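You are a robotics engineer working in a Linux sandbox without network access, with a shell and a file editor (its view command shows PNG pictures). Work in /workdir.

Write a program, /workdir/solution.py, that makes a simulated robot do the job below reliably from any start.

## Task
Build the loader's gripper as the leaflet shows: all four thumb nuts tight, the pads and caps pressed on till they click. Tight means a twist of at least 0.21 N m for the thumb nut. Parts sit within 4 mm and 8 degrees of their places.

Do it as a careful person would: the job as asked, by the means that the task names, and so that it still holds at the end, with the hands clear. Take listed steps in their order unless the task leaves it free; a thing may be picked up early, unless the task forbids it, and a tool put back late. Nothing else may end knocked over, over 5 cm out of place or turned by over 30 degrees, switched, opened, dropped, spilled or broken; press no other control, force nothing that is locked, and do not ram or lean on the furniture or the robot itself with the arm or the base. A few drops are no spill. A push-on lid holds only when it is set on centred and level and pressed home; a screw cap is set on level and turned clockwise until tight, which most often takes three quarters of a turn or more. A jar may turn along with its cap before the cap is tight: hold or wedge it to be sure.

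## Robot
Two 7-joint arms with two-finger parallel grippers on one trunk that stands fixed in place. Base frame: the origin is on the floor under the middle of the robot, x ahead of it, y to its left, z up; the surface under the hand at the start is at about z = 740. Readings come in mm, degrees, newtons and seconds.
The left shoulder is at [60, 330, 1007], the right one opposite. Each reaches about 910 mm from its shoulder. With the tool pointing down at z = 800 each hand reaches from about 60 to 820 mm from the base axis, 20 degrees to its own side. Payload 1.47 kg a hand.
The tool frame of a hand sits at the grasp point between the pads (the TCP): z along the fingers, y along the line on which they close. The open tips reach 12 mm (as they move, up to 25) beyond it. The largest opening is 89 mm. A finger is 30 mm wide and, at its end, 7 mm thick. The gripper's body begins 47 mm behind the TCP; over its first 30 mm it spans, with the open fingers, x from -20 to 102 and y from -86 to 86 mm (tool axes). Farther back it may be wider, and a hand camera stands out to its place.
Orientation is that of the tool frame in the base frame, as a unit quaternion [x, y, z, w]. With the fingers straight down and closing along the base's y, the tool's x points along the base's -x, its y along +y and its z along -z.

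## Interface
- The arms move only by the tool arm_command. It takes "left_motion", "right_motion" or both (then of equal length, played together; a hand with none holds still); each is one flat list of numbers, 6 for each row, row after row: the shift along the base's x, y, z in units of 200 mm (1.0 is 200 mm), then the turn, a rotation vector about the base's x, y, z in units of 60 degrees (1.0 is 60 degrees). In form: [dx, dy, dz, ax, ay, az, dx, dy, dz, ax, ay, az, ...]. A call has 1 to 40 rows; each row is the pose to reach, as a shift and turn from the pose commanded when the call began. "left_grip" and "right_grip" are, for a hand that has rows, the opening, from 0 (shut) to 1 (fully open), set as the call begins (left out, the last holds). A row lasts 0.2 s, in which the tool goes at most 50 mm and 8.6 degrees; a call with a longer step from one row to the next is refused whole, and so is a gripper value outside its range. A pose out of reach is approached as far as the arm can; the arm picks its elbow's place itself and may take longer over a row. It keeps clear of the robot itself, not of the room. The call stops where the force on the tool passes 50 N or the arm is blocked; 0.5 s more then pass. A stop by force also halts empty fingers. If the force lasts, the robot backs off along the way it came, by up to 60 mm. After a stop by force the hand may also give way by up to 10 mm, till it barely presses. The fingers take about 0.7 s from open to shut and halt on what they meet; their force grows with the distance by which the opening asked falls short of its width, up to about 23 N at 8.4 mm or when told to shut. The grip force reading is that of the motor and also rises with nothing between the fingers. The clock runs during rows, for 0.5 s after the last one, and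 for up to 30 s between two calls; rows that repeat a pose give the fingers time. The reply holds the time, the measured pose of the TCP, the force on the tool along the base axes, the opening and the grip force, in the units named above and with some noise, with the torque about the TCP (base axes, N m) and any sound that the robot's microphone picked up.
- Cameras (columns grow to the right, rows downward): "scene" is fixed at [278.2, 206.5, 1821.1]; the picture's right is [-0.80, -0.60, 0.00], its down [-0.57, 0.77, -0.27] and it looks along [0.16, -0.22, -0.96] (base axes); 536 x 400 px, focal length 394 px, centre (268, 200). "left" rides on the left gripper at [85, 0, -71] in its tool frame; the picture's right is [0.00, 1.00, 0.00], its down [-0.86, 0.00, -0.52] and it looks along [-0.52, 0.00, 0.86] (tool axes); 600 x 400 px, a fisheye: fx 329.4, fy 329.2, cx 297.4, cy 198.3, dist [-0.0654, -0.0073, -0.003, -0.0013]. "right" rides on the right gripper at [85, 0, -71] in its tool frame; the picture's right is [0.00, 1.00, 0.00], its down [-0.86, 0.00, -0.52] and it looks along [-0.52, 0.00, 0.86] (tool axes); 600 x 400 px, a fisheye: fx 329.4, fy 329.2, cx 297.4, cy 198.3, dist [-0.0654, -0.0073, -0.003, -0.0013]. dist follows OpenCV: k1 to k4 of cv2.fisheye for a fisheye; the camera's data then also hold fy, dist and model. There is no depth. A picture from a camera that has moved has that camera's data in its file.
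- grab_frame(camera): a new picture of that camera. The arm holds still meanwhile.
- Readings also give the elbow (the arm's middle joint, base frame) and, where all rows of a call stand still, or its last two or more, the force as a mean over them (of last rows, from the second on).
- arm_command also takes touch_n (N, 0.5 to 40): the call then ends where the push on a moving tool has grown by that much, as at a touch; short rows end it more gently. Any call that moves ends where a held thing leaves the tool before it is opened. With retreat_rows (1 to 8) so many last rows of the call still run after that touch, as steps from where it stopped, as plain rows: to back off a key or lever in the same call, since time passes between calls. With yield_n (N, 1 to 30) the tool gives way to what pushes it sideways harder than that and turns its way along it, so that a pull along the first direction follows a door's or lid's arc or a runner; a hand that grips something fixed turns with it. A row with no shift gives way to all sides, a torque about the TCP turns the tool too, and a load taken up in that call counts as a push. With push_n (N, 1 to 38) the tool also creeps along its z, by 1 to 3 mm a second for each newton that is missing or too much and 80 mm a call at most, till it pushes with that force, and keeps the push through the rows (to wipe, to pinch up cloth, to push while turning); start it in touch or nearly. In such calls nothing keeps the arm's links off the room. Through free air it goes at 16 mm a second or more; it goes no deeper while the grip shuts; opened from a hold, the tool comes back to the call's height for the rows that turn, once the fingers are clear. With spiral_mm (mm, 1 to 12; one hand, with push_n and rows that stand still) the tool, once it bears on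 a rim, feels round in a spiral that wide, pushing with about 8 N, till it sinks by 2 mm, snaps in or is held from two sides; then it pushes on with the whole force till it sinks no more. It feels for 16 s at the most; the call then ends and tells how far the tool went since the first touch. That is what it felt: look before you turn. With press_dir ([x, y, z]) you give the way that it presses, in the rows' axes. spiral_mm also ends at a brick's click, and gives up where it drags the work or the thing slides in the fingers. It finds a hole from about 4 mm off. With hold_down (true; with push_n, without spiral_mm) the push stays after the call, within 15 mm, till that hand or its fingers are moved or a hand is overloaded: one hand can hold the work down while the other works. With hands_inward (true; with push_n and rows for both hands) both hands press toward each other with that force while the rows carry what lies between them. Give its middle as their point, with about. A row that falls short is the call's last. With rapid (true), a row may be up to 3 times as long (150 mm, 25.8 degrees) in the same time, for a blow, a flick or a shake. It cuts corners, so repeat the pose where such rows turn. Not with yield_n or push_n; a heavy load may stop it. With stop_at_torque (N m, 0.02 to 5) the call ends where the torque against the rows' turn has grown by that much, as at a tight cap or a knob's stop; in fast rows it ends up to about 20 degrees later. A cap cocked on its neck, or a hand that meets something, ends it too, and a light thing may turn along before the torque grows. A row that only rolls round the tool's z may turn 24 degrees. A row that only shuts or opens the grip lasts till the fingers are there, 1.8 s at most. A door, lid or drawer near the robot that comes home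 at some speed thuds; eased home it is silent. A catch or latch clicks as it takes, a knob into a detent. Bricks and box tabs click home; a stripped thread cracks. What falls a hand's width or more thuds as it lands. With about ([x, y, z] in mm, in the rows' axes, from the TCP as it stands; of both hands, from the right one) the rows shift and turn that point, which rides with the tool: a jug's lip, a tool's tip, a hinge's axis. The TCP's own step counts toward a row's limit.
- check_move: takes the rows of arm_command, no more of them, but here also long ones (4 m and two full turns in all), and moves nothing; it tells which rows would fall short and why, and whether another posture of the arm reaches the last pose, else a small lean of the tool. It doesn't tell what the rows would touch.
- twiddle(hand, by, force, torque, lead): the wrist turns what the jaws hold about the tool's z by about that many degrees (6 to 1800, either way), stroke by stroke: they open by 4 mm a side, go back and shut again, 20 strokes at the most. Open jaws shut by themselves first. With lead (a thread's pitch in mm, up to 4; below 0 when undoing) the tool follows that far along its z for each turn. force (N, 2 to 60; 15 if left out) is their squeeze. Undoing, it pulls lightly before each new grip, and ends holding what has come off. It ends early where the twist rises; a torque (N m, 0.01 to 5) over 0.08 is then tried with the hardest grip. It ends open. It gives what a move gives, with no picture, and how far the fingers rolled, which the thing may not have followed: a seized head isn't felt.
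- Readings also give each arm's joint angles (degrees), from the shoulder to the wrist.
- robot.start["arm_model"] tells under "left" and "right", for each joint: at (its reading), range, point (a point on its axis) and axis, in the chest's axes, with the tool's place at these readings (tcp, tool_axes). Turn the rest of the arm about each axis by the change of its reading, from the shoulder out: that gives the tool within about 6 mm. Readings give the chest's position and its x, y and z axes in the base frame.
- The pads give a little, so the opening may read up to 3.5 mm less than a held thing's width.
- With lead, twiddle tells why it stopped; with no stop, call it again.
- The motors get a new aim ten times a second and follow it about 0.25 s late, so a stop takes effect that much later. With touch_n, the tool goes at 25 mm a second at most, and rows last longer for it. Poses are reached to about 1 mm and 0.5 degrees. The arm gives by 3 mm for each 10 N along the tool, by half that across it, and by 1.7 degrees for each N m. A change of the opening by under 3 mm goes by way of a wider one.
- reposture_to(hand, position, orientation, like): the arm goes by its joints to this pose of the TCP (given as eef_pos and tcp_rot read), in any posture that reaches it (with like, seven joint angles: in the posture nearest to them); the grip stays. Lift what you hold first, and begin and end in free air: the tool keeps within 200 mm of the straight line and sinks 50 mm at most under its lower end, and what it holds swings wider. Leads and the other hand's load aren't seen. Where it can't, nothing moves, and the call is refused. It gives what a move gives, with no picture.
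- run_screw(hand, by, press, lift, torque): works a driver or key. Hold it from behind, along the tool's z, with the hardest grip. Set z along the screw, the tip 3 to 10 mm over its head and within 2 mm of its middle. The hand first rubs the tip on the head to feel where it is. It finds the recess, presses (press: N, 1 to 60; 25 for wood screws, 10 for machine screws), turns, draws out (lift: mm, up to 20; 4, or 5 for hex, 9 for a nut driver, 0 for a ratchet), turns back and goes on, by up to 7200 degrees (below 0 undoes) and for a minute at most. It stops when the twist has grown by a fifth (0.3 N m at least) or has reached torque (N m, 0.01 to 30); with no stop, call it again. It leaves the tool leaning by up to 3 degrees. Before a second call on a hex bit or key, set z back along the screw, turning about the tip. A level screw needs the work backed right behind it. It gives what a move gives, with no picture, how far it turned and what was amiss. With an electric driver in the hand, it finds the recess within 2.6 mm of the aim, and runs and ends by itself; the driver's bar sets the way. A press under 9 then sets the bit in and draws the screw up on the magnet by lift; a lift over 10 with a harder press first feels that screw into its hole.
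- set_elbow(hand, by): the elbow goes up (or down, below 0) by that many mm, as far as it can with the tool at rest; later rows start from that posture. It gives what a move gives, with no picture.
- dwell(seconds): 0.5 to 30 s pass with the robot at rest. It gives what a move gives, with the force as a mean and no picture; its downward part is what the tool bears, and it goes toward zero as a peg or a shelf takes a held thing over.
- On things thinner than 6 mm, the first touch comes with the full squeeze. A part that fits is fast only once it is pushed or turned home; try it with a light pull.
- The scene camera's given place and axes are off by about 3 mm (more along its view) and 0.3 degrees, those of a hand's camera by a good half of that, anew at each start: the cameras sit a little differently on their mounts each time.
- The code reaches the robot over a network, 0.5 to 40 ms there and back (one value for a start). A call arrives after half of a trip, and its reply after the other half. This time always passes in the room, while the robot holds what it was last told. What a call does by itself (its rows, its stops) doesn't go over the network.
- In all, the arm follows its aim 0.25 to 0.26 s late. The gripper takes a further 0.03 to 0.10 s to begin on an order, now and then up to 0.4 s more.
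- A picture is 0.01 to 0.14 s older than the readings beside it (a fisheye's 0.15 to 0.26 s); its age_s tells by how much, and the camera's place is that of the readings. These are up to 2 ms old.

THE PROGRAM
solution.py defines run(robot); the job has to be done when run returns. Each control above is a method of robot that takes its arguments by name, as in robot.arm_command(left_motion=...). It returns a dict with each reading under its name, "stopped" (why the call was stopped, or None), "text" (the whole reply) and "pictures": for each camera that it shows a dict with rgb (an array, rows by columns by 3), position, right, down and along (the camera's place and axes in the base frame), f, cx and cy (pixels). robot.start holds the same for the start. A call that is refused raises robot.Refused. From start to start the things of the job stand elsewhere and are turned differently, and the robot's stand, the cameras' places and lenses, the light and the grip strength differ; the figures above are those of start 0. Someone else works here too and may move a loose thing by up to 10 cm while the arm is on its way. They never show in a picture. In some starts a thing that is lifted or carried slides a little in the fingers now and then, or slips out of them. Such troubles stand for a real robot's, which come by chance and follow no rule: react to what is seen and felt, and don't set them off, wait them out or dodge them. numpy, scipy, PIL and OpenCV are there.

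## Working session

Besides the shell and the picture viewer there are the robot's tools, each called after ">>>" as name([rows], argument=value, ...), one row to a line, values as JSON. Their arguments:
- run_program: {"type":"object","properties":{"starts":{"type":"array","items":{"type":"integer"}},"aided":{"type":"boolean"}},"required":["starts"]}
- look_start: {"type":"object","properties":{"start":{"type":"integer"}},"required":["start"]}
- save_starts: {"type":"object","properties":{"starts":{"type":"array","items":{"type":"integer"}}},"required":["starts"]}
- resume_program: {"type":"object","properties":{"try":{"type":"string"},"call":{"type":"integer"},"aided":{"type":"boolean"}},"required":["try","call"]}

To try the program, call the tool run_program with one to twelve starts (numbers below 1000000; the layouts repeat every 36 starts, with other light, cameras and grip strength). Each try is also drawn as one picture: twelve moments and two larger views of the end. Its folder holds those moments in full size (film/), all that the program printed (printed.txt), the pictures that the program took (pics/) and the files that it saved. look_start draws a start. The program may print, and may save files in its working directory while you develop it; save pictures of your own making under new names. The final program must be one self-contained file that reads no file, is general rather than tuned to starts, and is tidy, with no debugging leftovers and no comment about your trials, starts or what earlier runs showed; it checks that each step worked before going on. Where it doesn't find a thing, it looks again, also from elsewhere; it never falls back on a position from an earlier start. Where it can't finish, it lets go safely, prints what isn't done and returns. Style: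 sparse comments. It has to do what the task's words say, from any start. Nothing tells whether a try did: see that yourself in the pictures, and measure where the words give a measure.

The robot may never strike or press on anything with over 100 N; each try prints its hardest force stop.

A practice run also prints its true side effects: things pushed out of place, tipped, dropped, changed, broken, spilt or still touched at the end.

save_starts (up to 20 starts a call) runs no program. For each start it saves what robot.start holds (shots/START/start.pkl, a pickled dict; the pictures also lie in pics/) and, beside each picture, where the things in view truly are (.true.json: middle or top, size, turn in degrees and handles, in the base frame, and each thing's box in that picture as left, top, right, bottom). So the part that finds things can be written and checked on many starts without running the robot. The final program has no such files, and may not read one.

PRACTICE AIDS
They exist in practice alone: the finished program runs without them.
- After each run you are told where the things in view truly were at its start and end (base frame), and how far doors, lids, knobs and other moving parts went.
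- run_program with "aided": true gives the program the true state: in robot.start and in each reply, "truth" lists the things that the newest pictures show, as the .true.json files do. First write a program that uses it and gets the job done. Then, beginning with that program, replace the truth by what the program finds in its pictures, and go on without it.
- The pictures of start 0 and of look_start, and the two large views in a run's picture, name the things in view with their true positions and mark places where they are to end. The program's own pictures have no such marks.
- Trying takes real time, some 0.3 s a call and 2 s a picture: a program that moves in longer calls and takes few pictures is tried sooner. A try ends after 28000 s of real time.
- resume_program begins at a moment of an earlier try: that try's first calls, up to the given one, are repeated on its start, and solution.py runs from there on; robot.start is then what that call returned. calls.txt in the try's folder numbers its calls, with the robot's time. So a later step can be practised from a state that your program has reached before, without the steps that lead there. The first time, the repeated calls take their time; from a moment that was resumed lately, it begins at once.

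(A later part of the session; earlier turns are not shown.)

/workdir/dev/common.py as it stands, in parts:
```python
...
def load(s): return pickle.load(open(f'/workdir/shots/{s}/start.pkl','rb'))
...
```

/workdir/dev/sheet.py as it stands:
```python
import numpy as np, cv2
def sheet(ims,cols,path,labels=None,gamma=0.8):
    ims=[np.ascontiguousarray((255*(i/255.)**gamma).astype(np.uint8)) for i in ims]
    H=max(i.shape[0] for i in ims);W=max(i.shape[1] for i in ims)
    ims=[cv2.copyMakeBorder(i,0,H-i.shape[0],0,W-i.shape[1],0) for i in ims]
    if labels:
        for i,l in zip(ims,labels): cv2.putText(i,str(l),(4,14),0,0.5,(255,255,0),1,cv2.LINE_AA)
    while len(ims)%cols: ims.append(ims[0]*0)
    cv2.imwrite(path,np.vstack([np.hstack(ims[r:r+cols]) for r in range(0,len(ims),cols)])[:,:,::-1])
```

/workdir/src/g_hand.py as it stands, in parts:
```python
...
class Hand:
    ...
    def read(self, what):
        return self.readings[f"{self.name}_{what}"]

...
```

```bash
cd /workdir && f=runs/013_start2/log.txt; n=$(grep -n "DROPPED the air" $f | cut -d: -f1); sed -n "$((n-14)),$((n+10))p" $f | cut -c1-260; echo ......; n=$(grep -n "TROUBLE the flanged" $f | cut -d: -f1); sed -n "$((n-38)),$((n+14))p" $f | cut -c1-300
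```

```text
choose air cylinder [530.89, 374.53, 740.0] left True -0.28 52 tilt 0.0
  #34 t=81.5 l arm_ {'left_grip': 0.58, 'left_motion': ([0.0, 0.0, 0.0, 0.0, 0.0, 0.0], 1)} -> [290.4, 359.9, 1060.1] F [0.4, -0.8, 0.0] M [0.0, 0.03, 0.03] w 52.2 j3/7 [0.1, -7.3]  
  #35 t=83.8 r repo {} -> [289.9, -360.3, 1060.1] F [-0.2, 0.2, 0.4] M [0.0, 0.0, 0.01] w 26.0 j3/7 [-0.4, -7.2]  
  #36 t=86.2 l repo {} -> [529.6, 384.1, 826.2] F [-0.1, 1.1, 0.9] M [0.01, 0.04, 0.04] w 52.2 j3/7 [-0.3, -86.1]  
  #37 look left [529.2, 383.74, 826.39]
pre air cylinder [532.48, 375.38, 740.0] [1.59, 0.84, 0.0] 100.29
  #38 t=88.2 l arm_ {'left_motion': ([1.6, 0.8, -16.0, 0.0, 0.0, 0.1], 1)} -> [531.9, 384.5, 810.8] F [0.0, -0.1, -0.5] M [0.0, 0.02, -0.02] w 52.2 j3/7 [-0.3, -86.0]  
  #39 t=90.1 l arm_ {'touch_n': 4, 'left_motion': ([0.0, 0.0, -32.0, 0.0, 0.0, 0.0], 7)} -> [530.8, 385.2, 778.9] F [0.4, 0.2, 0.1] M [0.02, 0.04, 0.03] w 52.2 j3/7 [-0.2, -86.0]  
  #40 t=91.0 l arm_ {'left_grip': 0.0, 'left_motion': ([0.0, 0.0, 0.0, 0.0, 0.0, 0.0], 1)} -> [530.7, 385.1, 778.9] F [0.7, 0.1, -0.4] M [0.03, -0.1, 0.01] w 35.7 j3/7 [-0.2, -86.1]  
  #41 look left [530.56, 384.53, 779.19]
gripped air cylinder [532.18, 375.54, 740.0] 100.32 [0.18, -0.98]
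hold [9.27, 0.08, 39.15] [10.0, -0.0, 38.56] [-0.05, 0.19, 0.15] 0.65
  #42 t=93.2 l arm_ {'left_motion': ([0.0, 0.0, 60.0, 0.0, 0.0, 0.0], 2)} -> [530.5, 384.0, 838.1] F [-0.3, 0.2, -2.3] M [-0.01, 0.0, 0.01] w 35.7 j3/7 [0.0, -85.9]  
  #43 t=95.8 l repo {} -> [593.3, 277.6, 854.9] F [0.1, -2.2, 1.0] M [0.19, -0.04, -0.03] w 0.0 j3/7 [-0.7, -4.3] stopped (left hand): the held thing left the tool; the commanded pose is now the measured one 
DROPPED the air cylinder slipped out
  #44 t=97.1 l arm_ {'left_grip': 0.9, 'left_motion': ([0.0, 0.0, 0.0, 0.0, 0.0, 0.0], 1)} -> [593.3, 281.8, 854.9] F [-0.4, -0.2, 0.2] M [0.04, 0.01, 0.03] w 80.0 j3/7 [-0.9, -4.5]  
  #45 t=99.0 l repo {} -> [593.5, 277.6, 899.8] F [0.3, -0.3, -0.5] M [-0.02, 0.0, 0.01] w 80.0 j3/7 [1.5, -60.0]  
  #46 look left [593.72, 277.36, 900.32]
new air cylinder [570.86, 348.04, 740.0] 119.08 0.9 0.78
  #47 t=104.4 l repo {} -> [593.0, 277.9, 899.7] F [-0.6, -0.5, -0.3] M [-0.03, 0.01, -0.03] w 80.0 j3/7 [-3.2, 59.2]  
  #48 look left [593.28, 277.44, 900.17]
choose air cylinder [570.58, 347.88, 740.0] left True -0.19 52 tilt 0.0
  #49 t=107.5 l arm_ {'left_grip': 0.58, 'left_motion': ([0.0, 0.0, 0.0, 0.0, 0.0, 0.0], 1)} -> [593.1, 277.9, 899.7] F [-0.3, -0.6, 0.5] M [0.01, -0.02, -0.01] w 52.1 j3/7 [-3.2, 59.1]  
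  #50 t=110.8 l repo {} -> [565.7, 356.2, 826.1] F [0.4, -0.8, 0.3] M [0.01, 0.01, -0.05] w 52.1 j3/7 [1.3, -63.5]  
  #51 look left [565.85, 355.54, 826.59]
......
choose flanged bush [676.36, 342.23, 740.0] left True -0.14 38 tilt 0.0
  #103 t=500.6 l arm_ {'left_grip': 0.43, 'left_motion': ([0.0, 0.0, 0.0, 0.0, 0.0, 0.0], 1)} -> [290.0, 360.0, 1060.0] F [-0.1, 0.7, 0.2] M [0.03, 0.0, 0.02] w 37.5 j3/7 [0.4, -7.7]  
  #104 t=503.4 r repo {} -> [289.3, -360.3, 1059.7] F [-0.6, 0.6, -0.9] M [-0.01, 0.0, -0.02] w 41.2 j3/7 [-0.3, -7.2]  
  #105 t=506.1 l repo {} -> [676.4, 342.2, 826.7] F [0.2, 0.5, -1.1] M [0.02, 0.05, -0.02] w 37.5 j3/7 [0.3, -106.0]  
  #106 look left [676.03, 341.9, 827.01]
pre flanged bush [676.18, 342.35, 740.0] [-0.18, 0.13, 0.0] 0.0
  #107 t=507.8 l arm_ {'left_motion': ([-0.2, 0.1, -16.0, 0.0, 0.0, 0.0], 1)} -> [676.1, 341.2, 810.8] F [-0.3, 0.1, -0.5] M [0.01, 0.02, -0.02] w 37.5 j3/7 [0.4, -105.7]  
  #108 t=510.1 l arm_ {'touch_n': 4, 'left_motion': ([0.0, 0.0, -44.2, 0.0, 0.0, 0.0], 9)} -> [676.8, 342.2, 766.7] F [0.2, -0.1, -0.5] M [0.02, 0.0, 0.0] w 37.5 j3/7 [0.7, -105.7]  
  #109 t=511.1 l arm_ {'left_grip': 0.0, 'left_motion': ([0.0, 0.0, 0.0, 0.0, 0.0, 0.0], 1)} -> [676.7, 342.3, 766.7] F [0.5, 0.1, -0.5] M [0.01, -0.02, 0.02] w 21.6 j3/7 [0.7, -105.7]  
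  #110 look left [676.58, 341.81, 766.81]
gripped flanged bush [676.51, 342.3, 740.0] 0.0 [-0.25, -0.97]
hold [-0.49, 0.22, 26.81] [0.0, 0.0, 27.06] [-0.07, -0.06, 0.27] 0.58
  #111 t=513.4 l arm_ {'left_motion': ([0.0, 0.0, 60.0, 0.0, 0.0, 0.0], 2)} -> [676.2, 342.5, 827.1] F [0.5, -0.2, 0.7] M [0.01, 0.02, 0.01] w 21.3 j3/7 [1.1, -105.6]  
  #112 t=514.9 l repo {} -> [660.6, -25.6, 879.1] F [0.6, -0.5, -0.9] M [-0.02, -0.01, -0.01] w 21.3 j3/7 [0.5, -118.8]  
  #113 look left [660.81, -25.45, 879.83]
in hand [1.18, -0.2, 0.05] [-0.0, -0.02, 0.0] 0.26
in hand [2.9, -0.11, -0.78] [0.1, 0.76, -0.0] 0.43
  #114 t=517.0 l arm_ {'left_motion': ([0.9, 0.8, -15.0, -0.0, 0.0, -0.0], 4)} -> [662.6, -24.7, 864.9] F [0.0, -0.1, 0.0] M [0.02, 0.03, -0.03] w 21.3 j3/7 [0.7, -118.8]  
  #115 t=524.1 l arm_ {'touch_n': 8, 'left_motion': ([0.0, 0.0, -72.0, 0.0, 0.0, 0.0], 35)} -> [661.7, -24.4, 801.6] F [-0.8, -0.2, -0.2] M [-0.03, 0.01, -0.02] w 21.3 j3/7 [1.2, -118.5] stopped in row 33 (left hand): TOUCH; the commanded pose now lies on the row's line, as far along as the tool got
SEAT flanged bush 2.75
  #116 t=526.3 l arm_ {'touch_n': 8, 'left_motion': ([0.0, 0.0, -8.7, 0.0, 0.0, 0.0], 8)} -> [661.8, -24.5, 801.6] F [0.1, 0.6, 1.9] M [0.02, 0.02, 0.03] w 21.3 j3/7 [1.3, -118.5] stopped in row 8 (left hand): TOUCH; the commanded pose now lies on the row's line, as far along as the tool got 
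SEAT flanged bush 2.75
  #117 t=533.2 l arm_ {'push_n': 12, 'spiral_mm': 3, 'left_motion': ([0.0, 0.0, 0.0, 0.0, 0.0, 0.0], 3)} -> [660.3, -24.6, 801.2] F [-0.1, -0.4, 1.1] M [0.02, -0.01, 0.02] w 21.3 j3/7 [1.7, -118.0] stopped in row 3 (left hand): it sank and bears again, or is held from two sides; the commanded pose i
  #118 t=535.2 l arm_ {'touch_n': 8, 'left_motion': ([0.0, 0.0, -8.3, 0.0, 0.0, 0.0], 8)} -> [661.1, -25.1, 801.2] F [-0.9, 0.9, 0.8] M [0.02, 0.04, 0.01] w 21.3 j3/7 [1.8, -118.0] stopped in row 7 (left hand): TOUCH; the commanded pose now lies on the row's line, as far along as the tool got 
SEAT flanged bush 2.34
  #119 t=540.9 l arm_ {'push_n': 12, 'spiral_mm': 3, 'left_motion': ([0.0, 0.0, 0.0, 0.0, 0.0, 0.0], 3)} -> [659.8, -24.8, 800.9] F [-1.1, -0.7, 0.6] M [0.05, 0.02, 0.01] w 21.3 j3/7 [2.0, -117.3] stopped in row 3 (left hand): it sank and bears again, or is held from two sides; the commanded pose is
  #120 t=542.7 l arm_ {'touch_n': 8, 'left_motion': ([0.0, 0.0, -8.1, 0.0, 0.0, 0.0], 8)} -> [660.3, -25.0, 800.9] F [-0.9, -0.5, 0.3] M [-0.01, 0.0, -0.01] w 21.3 j3/7 [2.0, -117.3] stopped in row 6 (left hand): TOUCH; the commanded pose now lies on the row's line, as far along as the tool got 
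SEAT flanged bush 2.06
  #121 t=548.5 l arm_ {'push_n': 12, 'spiral_mm': 3, 'left_motion': ([0.0, 0.0, 0.0, 0.0, 0.0, 0.0], 3)} -> [659.6, -24.5, 800.6] F [-0.2, 0.8, -0.2] M [-0.01, 0.0, -0.01] w 21.6 j3/7 [2.3, -116.6] stopped in row 3 (left hand): it sank and bears again, or is held from two sides; the commanded pose i
  #122 t=550.2 l arm_ {'touch_n': 8, 'left_motion': ([0.0, 0.0, -7.8, 0.0, 0.0, 0.0], 8)} -> [659.9, -24.9, 800.6] F [-0.4, -1.3, 0.8] M [-0.01, 0.01, 0.03] w 21.6 j3/7 [2.3, -116.6] stopped in row 6 (left hand): TOUCH; the commanded pose now lies on the row's line, as far along as the tool got 
SEAT flanged bush 1.78
  #123 t=556.4 l arm_ {'push_n': 12, 'spiral_mm': 3, 'left_motion': ([0.0, 0.0, 0.0, 0.0, 0.0, 0.0], 3)} -> [658.7, -24.7, 800.2] F [0.0, -0.2, 1.4] M [0.02, 0.03, -0.03] w 21.6 j3/7 [2.5, -115.9] stopped in row 3 (left hand): it sank and bears again, or is held from two sides; the commanded pose is
  #124 t=558.5 l arm_ {'touch_n': 8, 'left_motion': ([0.0, 0.0, -7.4, 0.0, 0.0, 0.0], 7)} -> [659.3, -24.9, 800.1] F [0.0, -0.2, 0.1] M [-0.02, 0.04, -0.01] w 21.6 j3/7 [2.6, -115.9] stopped in row 7 (left hand): TOUCH; the commanded pose now lies on the row's line, as far along as the tool got 
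SEAT flanged bush 1.31
  #125 t=564.3 l arm_ {'push_n': 12, 'spiral_mm': 3, 'left_motion': ([0.0, 0.0, 0.0, 0.0, 0.0, 0.0], 3)} -> [658.5, -24.5, 800.0] F [0.6, 0.5, 0.7] M [0.0, 0.01, -0.01] w 21.6 j3/7 [2.7, -115.2] stopped in row 3 (left hand): it sank and bears again, or is held from two sides; the commanded pose is n
  #126 t=566.2 l arm_ {'touch_n': 8, 'left_motion': ([0.0, 0.0, -7.3, 0.0, 0.0, 0.0], 7)} -> [658.6, -24.9, 800.0] F [-0.4, -1.0, 1.0] M [0.01, 0.01, -0.02] w 21.6 j3/7 [2.8, -115.2] stopped in row 7 (left hand): TOUCH; the commanded pose now lies on the row's line, as far along as the tool got 
SEAT flanged bush 1.26
  #127 t=574.9 l arm_ {'push_n': 12, 'spiral_mm': 3, 'left_motion': ([0.0, 0.0, 0.0, 0.0, 0.0, 0.0], 3)} -> [658.1, -25.1, 799.6] F [-0.5, 0.1, 0.2] M [-0.01, 0.02, 0.01] w 21.6 j3/7 [2.9, -114.3] stopped in row 3 (left hand): it sank and bears again, or is held from two sides; the commanded pose is
TROUBLE the flanged bush doesn't go onto its pins
clearing [405.29, -65.56, 740.0] -59.81
  #128 t=577.0 l arm_ {'left_motion': ([0.0, 0.0, 80.0, 0.0, 0.0, 0.0], 3)} -> [659.2, -26.2, 878.2] F [-0.1, 0.3, 0.1] M [-0.02, -0.02, 0.02] w 21.6 j3/7 [3.9, -114.9]  
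  #129 t=578.7 l repo {} -> [405.2, -65.4, 841.9] F [0.2, -0.9, -0.2] M [0.03, -0.01, 0.03] w 21.6 j3/7 [2.5, -115.0]  
  #130 t=579.4 l arm_ {'left_motion': ([0.0, 0.0, -20.0, 0.0, 0.0, 0.0], 1)} -> [406.5, -64.9, 821.9] F [-0.7, -0.4, 0.1] M [0.02, 0.02, 0.04] w 21.6 j3/7 [2.6, -114.9]  
  #131 look left [406.0, -64.84, 821.77]
in hand [-0.34, -0.59, -0.01] [-0.02, 0.0, -0.0] 0.4
in hand [-1.5, -0.51, 1.8] [-0.18, 5.45, -0.0] 0.6
  #132 t=581.8 l arm_ {'left_motion': ([-0.5, 0.5, -43.0, -0.0, -0.0, 0.0], 6)} -> [405.1, -65.7, 778.5] F [-0.4, 0.0, -0.5] M [-0.03, 0.02, 0.01] w 21.6 j3/7 [2.9, -114.3]  
  #133 t=583.4 l arm_ {'touch_n': 2.5, 'left_motion': ([0.0, 0.0, -17.0, 0.0, 0.0, 0.0], 11)} -> [405.8, -64.8, 768.9] F [0.1, -0.6, -0.4] M [0.02, -0.02, 0.0] w 21.6 j3/7 [2.9, -114.3] stopped in row 6 (left hand): TOUCH; the commanded pose now lies on the row's line, as far along as the tool got 
SET 2.05
  #134 t=584.4 l arm_ {'left_grip': 0.38, 'left_motion': ([0.0, 0.0, 0.0, 0.0, 0.0, 0.0], 1)} -> [405.8, -64.7, 768.9] F [0.8, 0.2, 0.2] M [-0.01, 0.0, 0.0] w 33.7 j3/7 [2.9, -114.3]  
  #135 t=585.5 l arm_ {'left_motion': ([0.0, 0.0, 40.0, 0.0, 0.0, 0.0], 3)} -> [405.8, -64.2, 809.1] F [-0.1, 0.0, 0.7] M [-0.03, -0.01, -0.03] w 33.7 j3/7 [3.6, -114.4]  
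choose flanged bush [728.09, 176.04, 740.0] left True 0.41 38 tilt 0.0
  #136 t=590.3 l arm_ {'left_grip': 0.43, 'left_motion': ([0.0, 0.0, 0.0, 0.0, 0.0, 0.0], 1)} -> [406.0, -64.4, 809.1] F [0.4, 0.0, 0.0] M [0.0, -0.01, 0.01] w 37.8 j3/7 [3.6, -114.4]  
```

```bash
cd /workdir && cat > dev/crop.py <<'E'
import sys,glob,cv2,numpy as np
from sheet import sheet
# crop.py run out x0 y0 x1 y1 cols n...
run,out=sys.argv[1:3]; x0,y0,x1,y1,cols=map(int,sys.argv[3:8]); d=glob.glob(f'/workdir/runs/{run}*')[0]
ims=[];L=[]
for n in sys.argv[8:]:
    for f in sorted(glob.glob(f'{d}/dbg_{int(n):03d}_*.jpg')):
        ims.append(cv2.imread(f)[y0:y1,x0:x1,::-1]); L.append(f.split('dbg_')[1][:-4])
sheet(ims,cols,f'/workdir/v/{out}.png',L,1.0)
E
cd dev && python3 crop.py 013_start2 a 400 250 800 600 3 110 113 131; cd ..; python3 - <<'E'
import pickle,numpy as np
V=pickle.load(open('runs/013_start2/views.pkl','rb'))
for v in V:
    if v['n'] in (110,113,131):
        print(v['n'],v['tool'][:3,3].round(1),[t for t in v['truth'] if 'bush' in t['name']])
E
```

```text
110 [676.6 341.8 766.8] [{'name': 'flanged bush', 'centre': [728.0, 176.0, 751.0], 'size': [22.0, 22.0, 22.0], 'yaw': 162.0, 'tilt': 0, 'foot_top_z': [740.0, 762.0]}, {'name': 'flanged bush', 'centre': [677.0, 342.0, 751.0], 'size': [22.0, 22.0, 22.0], 'yaw': 124.0, 'tilt': 0, 'foot_top_z': [740.0, 763.0]}]
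113 [660.8 -25.5 879.8] [{'name': 'flanged bush', 'centre': [728.0, 176.0, 751.0], 'size': [22.0, 22.0, 22.0], 'yaw': 162.0, 'tilt': 0, 'foot_top_z': [740.0, 762.0]}, {'name': 'flanged bush', 'centre': [660.0, -25.0, 861.0], 'size': [22.0, 22.0, 22.0], 'yaw': 77.0, 'tilt': 0, 'foot_top_z': [850.0, 873.0]}]
131 [406.  -64.8 821.8] [{'name': 'flanged bush', 'centre': [728.0, 176.0, 751.0], 'size': [22.0, 22.0, 22.0], 'yaw': 162.0, 'tilt': 0, 'foot_top_z': [740.0, 762.0]}, {'name': 'flanged bush', 'centre': [407.0, -65.0, 805.0], 'size': [22.0, 22.0, 22.0], 'yaw': 60.0, 'tilt': 7, 'foot_top_z': [792.0, 818.0]}]
```

View /workdir/v/a.png

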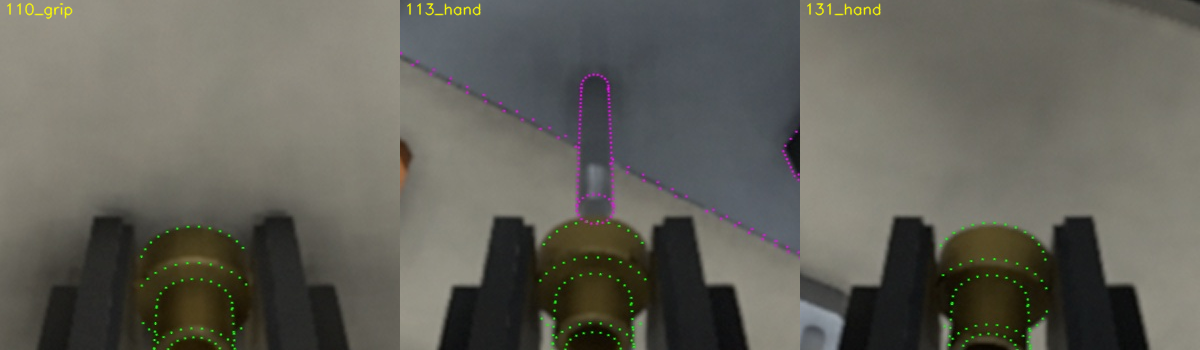

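```bash
cd /workdir && cat > dev/slides.py <<'E'
import pickle,numpy as np,re,ast,sys,glob
for d in sorted(glob.glob(f'/workdir/runs/{sys.argv[1]}*')):
    V={v['n']:v for v in pickle.load(open(d+'/views.pkl','rb'))}
    L=open(d+'/log.txt').read().split('\n'); n=0
    for i,l in enumerate(L):
        m=re.match(r'\s+#(\d+) look',l)
        if m: n=int(m[1])
        if l.startswith('gripped'):
            kind=l[8:l.index('[')-1]; g=V[n]
            near=lambda v:min([t for t in v['truth'] if t['name']==kind],key=lambda t:np.linalg.norm(np.array(t['centre'])-v['tool'][:3,3]),default=None)
            t0=near(g)
            rel=lambda v,t:v['tool'][:3,:3].T@(np.array(t['centre'])-v['tool'][:3,3])
        if l.startswith('in hand') and not L[i-1].startswith('in hand'):
            v=V[n]; t=near(v)
            if t is None or t0 is None: print(d[-7:],n,kind,'no truth'); continue
            dd=rel(v,t)-rel(g,t0)
            yaw=lambda v,t:t['yaw']-np.degrees(np.arctan2(v['tool'][1,0],v['tool'][0,0]))
            dy=(yaw(v,t)-yaw(g,t0)+180)%360-180
            if np.abs(dd).max()>1.25 or t['tilt']>1 or abs(dy)>1.5 or len(sys.argv)>2: print(d[-7:],n,kind,dd.round(1),'tilt',t['tilt'],'yaw',round(dy,1),'|',l[8:],'|',L[i+1][8:])
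E
python3 dev/slides.py 013; grep -c "^gripped" runs/013*/log.txt
```

```text
_start2 95 thumb nut [-230.8  627.4   43.8] tilt 0 yaw 124.7 | [-0.02, 0.05, 0.02] [-0.02, 0.02, -0.0] 0.69 | [-0.8, 0.13, 0.85] [-0.14, -0.01, -0.0] 0.72
_start2 113 flanged bush [0.7 1.1 3. ] tilt 0 yaw -2.3 | [1.18, -0.2, 0.05] [-0.0, -0.02, 0.0] 0.26 | [2.9, -0.11, -0.78] [0.1, 0.76, -0.0] 0.43
_start2 131 flanged bush [-0.6 -0.1  1. ] tilt 7 yaw -4.2 | [-0.34, -0.59, -0.01] [-0.02, 0.0, -0.0] 0.4 | [-1.5, -0.51, 1.8] [-0.18, 5.45, -0.0] 0.6
_start2 212 toggle link [-0.1 -1.3  2.1] tilt 0 yaw -0.5 | [1.14, 0.11, 0.05] [0.01, -0.06, -0.05] 0.48 | [-0.97, 0.11, 3.09] [-0.02, -0.32, 0.06] 0.89
_start2 230 toggle link [ 0.2 -0.7  1.8] tilt 2 yaw -0.0 | [0.03, 0.16, 0.02] [-0.01, 0.06, -0.03] 0.45 | [-2.4, -0.08, 2.99] [0.12, -0.44, 0.14] 0.9
_start4 65 thumb nut [-1.5 -0.1 -0.1] tilt 0 yaw 0.2 | [-0.01, -0.02, 0.02] [-0.0, -0.03, 0.0] 0.77 | [-0.97, -0.13, 1.18] [-0.05, 0.0, -0.0] 0.8
_start4 82 thumb nut [399.9 -36.9  72.9] tilt 0 yaw -30.2 | [-0.01, -0.13, 0.02] [-0.0, -0.0, 0.0] 0.56 | [-1.22, 0.04, 1.42] [-0.02, 0.27, 0.0] 0.68
_start4 235 cover plate [ 1.6 -0.8  0. ] tilt 0 yaw 0.0 | [0.06, -0.05, 0.07] [0.0, 0.19, 0.07] 0.73 | [-0.45, -0.07, 0.8] [0.04, -0.21, -0.11] 0.8
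_start4 250 thumb nut [ 125.1 -269.6  111.6] tilt 0 yaw -15.1 | [-0.04, 0.1, 0.01] [-0.01, -0.0, -0.0] 0.66 | [-0.73, 0.09, 0.91] [-0.16, 0.22, 0.0] 0.7
_start4 267 thumb nut [  77.3 -175.9  111.8] tilt 0 yaw 143.0 | [-0.06, -0.04, 0.02] [-0.01, 0.01, 0.0] 0.74 | [-0.75, -0.06, 0.99] [-0.0, 0.39, -0.0] 0.72
_start4 352 jaw pad [-0.5 -0.4 -1.3] tilt 5 yaw -0.9 | [-0.37, -0.11, 0.01] [0.01, -0.01, -0.0] 0.71 | [-1.17, -0.04, 0.25] [0.18, -3.59, -0.0] 0.82
_start4 368 jaw pad [-1.6 -0.9 -0.4] tilt 0 yaw -0.6 | [-0.2, -0.09, -0.0] [-0.01, 0.03, -0.0] 0.88 | [-0.75, -0.1, 0.97] [-0.11, 0.95, 0.0] 0.95
_start5 64 thumb nut [ 36.3 -89.4   0.3] tilt 2 yaw 60.1 | [0.04, -0.07, 0.02] [-0.0, -0.02, -0.0] 0.81 | [-0.96, -0.01, 0.97] [-0.06, -0.19, -0.0] 0.78
_start5 83 thumb nut [ 3.7 17.6 28.1] tilt 0 yaw 41.2 | [-0.08, -0.12, 0.01] [0.01, -0.02, 0.0] 0.75 | [-0.81, -0.12, 0.89] [0.16, 0.01, -0.0] 0.77
_start5 244 spacer sleeve [ 0.3  0.3 -0.4] tilt 0 yaw 11.0 | [-0.1, -0.15, 0.0] [0.01, -0.0, 0.0] 0.76 | [-0.58, -0.2, 0.61] [0.07, 0.27, -0.0] 0.71
_start6 63 thumb nut [320.5 372.4  52.9] tilt 0 yaw 165.0 | [0.01, -0.02, 0.0] [0.0, 0.01, -0.0] 0.81 | [-0.05, -0.03, 0.11] [0.01, 0.11, -0.0] 0.8
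_start6 78 thumb nut [ 57.4 -36.4  74.6] tilt 0 yaw -149.8 | [-0.02, -0.03, 0.01] [0.0, 0.01, 0.0] 0.86 | [-0.34, -0.04, 0.44] [0.02, 0.13, 0.0] 0.85
_start6 273 thumb nut [-208.3  124.1  113. ] tilt 0 yaw 105.4 | [-0.02, -0.04, -0.0] [0.01, 0.04, 0.0] 0.75 | [0.02, -0.04, 0.03] [-0.0, 0.22, 0.0] 0.77
runs/013_start2/log.txt:17
runs/013_start4/log.txt:20
runs/013_start5/log.txt:14
runs/013_start6/log.txt:24
```

```bash
cd /workdir && for x in "2:DROPPED the cover" "5:DROPPED the finger"; do f=runs/013_start${x%%:*}/log.txt; n=$(grep -n "${x#*:}" $f | cut -d: -f1); sed -n "$((n-8)),$((n+7))p" $f | cut -c1-250; echo ......; done;  f=runs/013_start4/log.txt; n=$(grep -n "TROUBLE the jaw" $f | cut -d: -f1); sed -n "$((n-32)),$((n+1))p" $f | cut -c1-230
```

```text
  #321 t=950.3 r arm_ {'right_motion': ([0.4, 0.1, -16.0, 0.0, 0.0, -1.0], 1)} -> [716.7, -393.1, 807.7] F [-0.3, -0.4, -0.1] M [0.01, 0.04, -0.02] w 72.4 j3/7 [-0.6, 25.1]  
  #322 t=952.6 r arm_ {'touch_n': 4, 'right_motion': ([0.0, 0.0, -44.2, 0.0, 0.0, -0.0], 9)} -> [716.5, -394.1, 764.4] F [-0.2, 0.3, -0.5] M [0.01, 0.04, -0.01] w 72.4 j3/7 [-0.7, 24.9]  
  #323 t=953.8 r arm_ {'right_grip': 0.0, 'right_motion': ([0.0, 0.0, 0.0, 0.0, 0.0, 0.0], 1)} -> [716.2, -394.2, 764.2] F [-0.8, 0.4, 0.6] M [-0.03, -0.09, 0.02] w 56.2 j3/7 [-0.7, 25.0]  
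  #324 look right [716.62, -394.27, 763.93]
gripped cover plate [715.88, -393.97, 740.0] 59.19 [0.86, -0.51]
hold [-0.75, 0.12, 23.93] [0.0, 0.0, 23.71] [0.02, 0.09, -0.05] 0.89
  #325 t=955.6 r arm_ {'right_motion': ([0.0, 0.0, 60.0, 0.0, 0.0, 0.0], 2)} -> [715.5, -393.7, 822.0] F [-0.3, -0.1, -1.9] M [0.0, -0.01, -0.02] w 56.2 j3/7 [-0.8, 25.0]  
  #326 t=959.7 r repo {} -> [628.6, -17.0, 877.8] F [-0.1, 0.0, -0.4] M [-0.01, 0.03, 0.05] w 0.1 j3/7 [-0.1, -147.3] stopped (right hand): the held thing left the tool; the commanded pose is now the measured one 
DROPPED the cover plate slipped out
  #327 t=961.0 r arm_ {'right_grip': 0.9, 'right_motion': ([0.0, 0.0, 0.0, 0.0, 0.0, 0.0], 1)} -> [628.6, -16.9, 877.4] F [-0.4, 0.4, -0.4] M [0.01, -0.03, -0.01] w 79.8 j3/7 [-0.1, -147.3]  
  #328 t=966.1 r repo {} -> [628.6, -16.9, 900.3] F [-0.1, -0.8, 0.4] M [0.0, 0.02, 0.02] w 79.8 j3/7 [-1.3, 59.6]  
  #329 look right [629.26, -16.7, 900.33]
  #330 t=970.6 r repo {} -> [628.6, -17.4, 899.8] F [0.7, 0.6, 0.6] M [0.0, -0.03, -0.01] w 79.8 j3/7 [-0.1, -59.9]  
  #331 look right [629.44, -17.08, 900.19]
search True
  #332 t=975.8 r repo {} -> [626.2, -354.3, 980.0] F [-0.1, 0.1, 0.2] M [-0.01, 0.04, -0.02] w 79.8 j3/7 [-2.3, 96.2]  
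......
pre finger lever [436.4, 121.02, 740.0] [-0.31, 0.26, 0.0] -89.97
  #145 t=664.7 r arm_ {'right_motion': ([-0.5, 0.3, -16.0, 0.0, 0.0, -0.2], 1)} -> [436.6, 75.7, 812.2] F [-0.1, 0.1, 0.7] M [-0.02, 0.0, 0.0] w 39.4 j3/7 [-0.2, -42.7]  
  #146 t=667.0 r arm_ {'touch_n': 4, 'right_motion': ([0.0, 0.0, -44.2, 0.0, 0.0, -0.0], 9)} -> [437.1, 75.0, 766.7] F [-0.2, 0.1, -0.1] M [0.0, 0.01, -0.01] w 39.4 j3/7 [0.1, -42.8]  
  #147 t=668.1 r arm_ {'right_grip': 0.0, 'right_motion': ([0.0, 0.0, 0.0, 0.0, 0.0, 0.0], 1)} -> [436.8, 75.2, 766.7] F [-0.2, 0.0, 0.5] M [0.03, 0.01, -0.01] w 23.5 j3/7 [0.1, -42.8]  
  #148 look right [436.73, 74.94, 766.45]
gripped finger lever [437.1, 120.84, 740.0] -90.26 [0.0, 1.0]
hold [45.88, 0.3, 26.48] [45.0, 0.0, 27.03] [0.02, -0.03, 0.19] 0.84
  #149 t=670.1 r arm_ {'right_motion': ([0.0, 0.0, 80.0, 0.0, 0.0, 0.0], 3)} -> [435.9, 76.3, 846.1] F [1.0, 0.2, 0.5] M [0.01, -0.01, 0.03] w 0.0 j3/7 [0.8, -42.4]  
DROPPED the finger lever slipped out
  #150 t=671.4 r arm_ {'right_grip': 0.9, 'right_motion': ([0.0, 0.0, 0.0, 0.0, 0.0, 0.0], 1)} -> [435.9, 75.9, 845.4] F [-0.3, 0.2, 0.3] M [-0.02, 0.02, -0.01] w 80.1 j3/7 [0.8, -42.4]  
  #151 t=674.3 r repo {} -> [437.0, 75.8, 900.4] F [0.4, -0.2, -0.6] M [0.01, 0.02, -0.05] w 80.1 j3/7 [-0.6, 59.5]  
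  #152 look right [437.31, 75.48, 899.73]
new finger lever [410.51, 128.71, 740.0] -77.41 0.84 0.82
  #153 t=679.4 r repo {} -> [436.8, 76.0, 900.1] F [0.2, 0.2, -0.9] M [0.01, 0.02, -0.03] w 80.1 j3/7 [2.2, -59.4]  
  #154 look right [436.89, 75.75, 900.0]
choose finger lever [410.58, 128.41, 740.0] right True 1.28 39.5 tilt 0.0
......
  #331 t=1204.3 r arm_ {'right_motion': ([0.3, 0.5, -16.0, 0.0, 0.0, 0.0], 1)} -> [374.9, -414.3, 812.0] F [0.8, 0.4, -0.6] M [0.01, -0.01, -0.02] w 40.1 j3/7 [0.6, 105.2]  
  #332 t=1206.7 r arm_ {'touch_n': 4, 'right_motion': ([0.0, 0.0, -41.0, 0.0, 0.0, 0.0], 9)} -> [373.9, -412.4, 769.1] F [0.2, -0.3, 0.4] M [-0.03, -0.01, 0.01] w 40.1 j3/7 [0.8, 105.7]  
  #333 t=1207.6 r arm_ {'right_grip': 0.0, 'right_motion': ([0.0, 0.0, 0.0, 0.0, 0.0, 0.0], 1)} -> [373.8, -412.4, 769.1] F [0.1, 0.5, 0.5] M [0.02, -0.01, 0.02] w 24.3 j3/7 [0.8, 105.7]  
  #334 look right [374.23, -411.94, 769.0]
gripped jaw pad [373.93, -412.26, 740.0] 0.0 [-0.5, -0.87]
hold [0.32, 0.08, 29.0] [0.0, 0.0, 30.22] [0.04, -0.2, -0.07] 0.74
  #335 t=1209.7 r arm_ {'right_motion': ([0.0, 0.0, 60.0, 0.0, 0.0, 0.0], 2)} -> [373.1, -411.0, 827.9] F [0.5, 0.2, -1.0] M [0.04, -0.03, 0.02] w 24.3 j3/7 [0.9, 105.6]  
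  #336 t=1211.7 r repo {} -> [497.0, -224.0, 854.7] F [-0.5, -0.2, 0.5] M [0.01, 0.04, -0.01] w 24.3 j3/7 [0.5, 116.1]  
  #337 look right [497.48, -223.61, 854.46]
in hand [-0.15, 0.09, 0.01] [-0.01, 0.03, 0.0] 0.91
in hand [-0.69, 0.09, 0.77] [-0.01, 0.69, -0.0] 0.92
lever [0.75, 36.25] -4.59 0.75
lever [-1.17, -35.84] 3.42 0.26
  #338 t=1214.9 r arm_ {'right_motion': ([0.1, -0.2, -15.0, 0.0, -0.0, 0.0], 4)} -> [496.4, -223.7, 840.0] F [0.4, -0.3, -0.1] M [-0.01, -0.03, -0.02] w 24.3 j3/7 [0.5, 116.2]  
  #339 t=1217.4 r arm_ {'touch_n': 8, 'right_motion': ([0.0, 0.0, -17.5, 0.0, 0.0, 0.0], 16)} -> [497.8, -223.1, 834.5] F [-0.5, -0.1, 0.6] M [-0.02, 0.01, 0.01] w 24.3 j3/7 [0.4, 116.5] stopped in row 10 (right hand): TOUCH; the 
SEAT jaw pad 11.49
  #340 t=1219.0 r arm_ {'touch_n': 8, 'right_motion': ([0.0, 0.0, -12.5, 0.0, 0.0, 0.0], 12)} -> [498.2, -223.3, 834.6] F [0.6, 1.0, 1.0] M [-0.03, 0.0, -0.03] w 24.3 j3/7 [0.5, 115.8] stopped in row 6 (right hand): TOUCH; the com
SEAT jaw pad 11.59
  #341 t=1236.2 r arm_ {'push_n': 12, 'spiral_mm': 3, 'right_motion': ([0.0, 0.0, 0.0, 0.0, 0.0, 0.0], 3)} -> [494.9, -225.6, 834.4] F [0.0, -1.0, 10.9] M [-0.05, -0.08, -0.02] w 24.3 j3/7 [0.2, 116.6]  {'the right tool went since
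  #342 t=1237.7 r arm_ {'touch_n': 8, 'right_motion': ([0.0, 0.0, -12.4, 0.0, 0.0, 0.0], 12)} -> [493.7, -225.6, 834.3] F [0.1, -1.4, 1.6] M [-0.03, -0.05, 0.03] w 24.3 j3/7 [0.2, 116.3] stopped in row 5 (right hand): TOUCH; the c
SEAT jaw pad 11.29
  #343 t=1254.8 r arm_ {'push_n': 12, 'spiral_mm': 3, 'right_motion': ([0.0, 0.0, 0.0, 0.0, 0.0, 0.0], 3)} -> [491.4, -227.8, 834.3] F [1.1, -0.9, 8.2] M [-0.01, -0.14, -0.04] w 24.3 j3/7 [0.0, 116.4]  {'the right tool went since 
  #344 t=1256.7 r arm_ {'touch_n': 8, 'right_motion': ([0.0, 0.0, -12.3, 0.0, 0.0, 0.0], 12)} -> [491.2, -227.9, 833.1] F [-0.6, -1.1, 1.1] M [-0.01, 0.0, 0.01] w 24.3 j3/7 [0.0, 115.5] stopped in row 7 (right hand): TOUCH; the co
SEAT jaw pad 10.09
  #345 t=1258.4 r arm_ {'touch_n': 8, 'right_motion': ([0.0, 0.0, -11.1, 0.0, 0.0, 0.0], 11)} -> [492.7, -228.1, 833.5] F [0.3, 0.0, 0.4] M [-0.02, 0.02, -0.03] w 24.3 j3/7 [0.0, 115.5] stopped in row 6 (right hand): TOUCH; the co
SEAT jaw pad 10.49
  #346 t=1275.5 r arm_ {'push_n': 12, 'spiral_mm': 3, 'right_motion': ([0.0, 0.0, 0.0, 0.0, 0.0, 0.0], 3)} -> [488.8, -232.1, 829.8] F [0.8, 2.2, 7.6] M [0.15, -0.13, 0.07] w 24.3 j3/7 [-0.2, 116.1]  {'the right tool went since th
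  #347 t=1277.3 r arm_ {'touch_n': 8, 'right_motion': ([0.0, 0.0, -7.8, 0.0, 0.0, 0.0], 8)} -> [488.1, -232.7, 830.0] F [-1.2, -0.4, 3.2] M [0.02, -0.09, 0.0] w 24.3 j3/7 [-0.2, 115.3] stopped in row 6 (right hand): TOUCH; the com
SEAT jaw pad 7.02
  #348 t=1279.1 r arm_ {'touch_n': 8, 'right_motion': ([0.0, 0.0, -8.0, 0.0, 0.0, 0.0], 8)} -> [489.7, -232.5, 829.6] F [-0.6, -0.5, 0.7] M [0.01, -0.02, 0.01] w 24.3 j3/7 [-0.2, 114.8] stopped in row 6 (right hand): TOUCH; the co
SEAT jaw pad 6.63
  #349 t=1285.1 r arm_ {'push_n': 12, 'spiral_mm': 3, 'right_motion': ([0.0, 0.0, 0.0, 0.0, 0.0, 0.0], 3)} -> [488.4, -228.3, 817.3] F [-0.5, -1.1, 2.3] M [0.02, 0.03, -0.03] w 24.3 j3/7 [0.2, 114.7] stopped in row 3 (right hand):
TROUBLE the jaw pad doesn't go onto its pins
clearing [365.15, -155.12, 740.0] 60.1
```

```bash
cd /workdir && grep -E "^lever|^done finger|^pins|^done toggle|^done jaw|^SEAT (toggle|jaw|finger)" runs/013_start4/log.txt | cut -c1-150; cd dev; python3 crop.py 013_start4 a 0 0 1200 800 2 337 368; python3 - <<'E'
import cv2
im=cv2.imread('/workdir/v/a.png'); cv2.imwrite('/workdir/v/a.png',cv2.resize(im,None,fx=0.75,fy=0.75,interpolation=cv2.INTER_AREA))
E
```

```text
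SEAT finger lever 9.02
SEAT finger lever -0.28
done finger lever [1.35, 36.09, 42.0] -4.94 0.96
SEAT finger lever 10.96
SEAT finger lever 11.0
SEAT finger lever -0.42
done finger lever [-0.92, -35.89, 42.0] 3.81 0.42
pins 45.08
pins 45.08
pins 45.08
lever [1.0, 36.43] -4.84 0.73
lever [-1.18, -35.86] 2.96 0.9
pins 44.95
SEAT toggle link 0.16
done toggle link [-49.22, 26.23, 54.0] 35.87 0.81
pins 41.93
pins 41.93
pins 41.93
lever [0.89, 36.43] -5.06 0.7
lever [-1.18, -35.86] 2.96 0.0
pins 41.93
SEAT toggle link 15.23
SEAT toggle link 15.13
SEAT toggle link -0.17
done toggle link [-49.46, -26.12, 54.0] -36.92 0.87
lever [0.76, 36.45] -4.95 0.71
lever [-1.14, -35.86] 3.16 0.22
SEAT jaw pad 0.08
done jaw pad [150.22, 23.85, 54.0] 115.05 0.64
lever [0.75, 36.25] -4.59 0.75
lever [-1.17, -35.84] 3.42 0.26
SEAT jaw pad 11.49
SEAT jaw pad 11.59
SEAT jaw pad 11.29
SEAT jaw pad 10.09
SEAT jaw pad 10.49
SEAT jaw pad 7.02
SEAT jaw pad 6.63
lever [0.72, 35.98] -4.96 0.69
lever [-1.17, -35.85] 2.82 0.16
SEAT jaw pad 6.32
SEAT jaw pad 5.83
done jaw pad [149.23, -29.19, 54.0] 2.96 0.28
```

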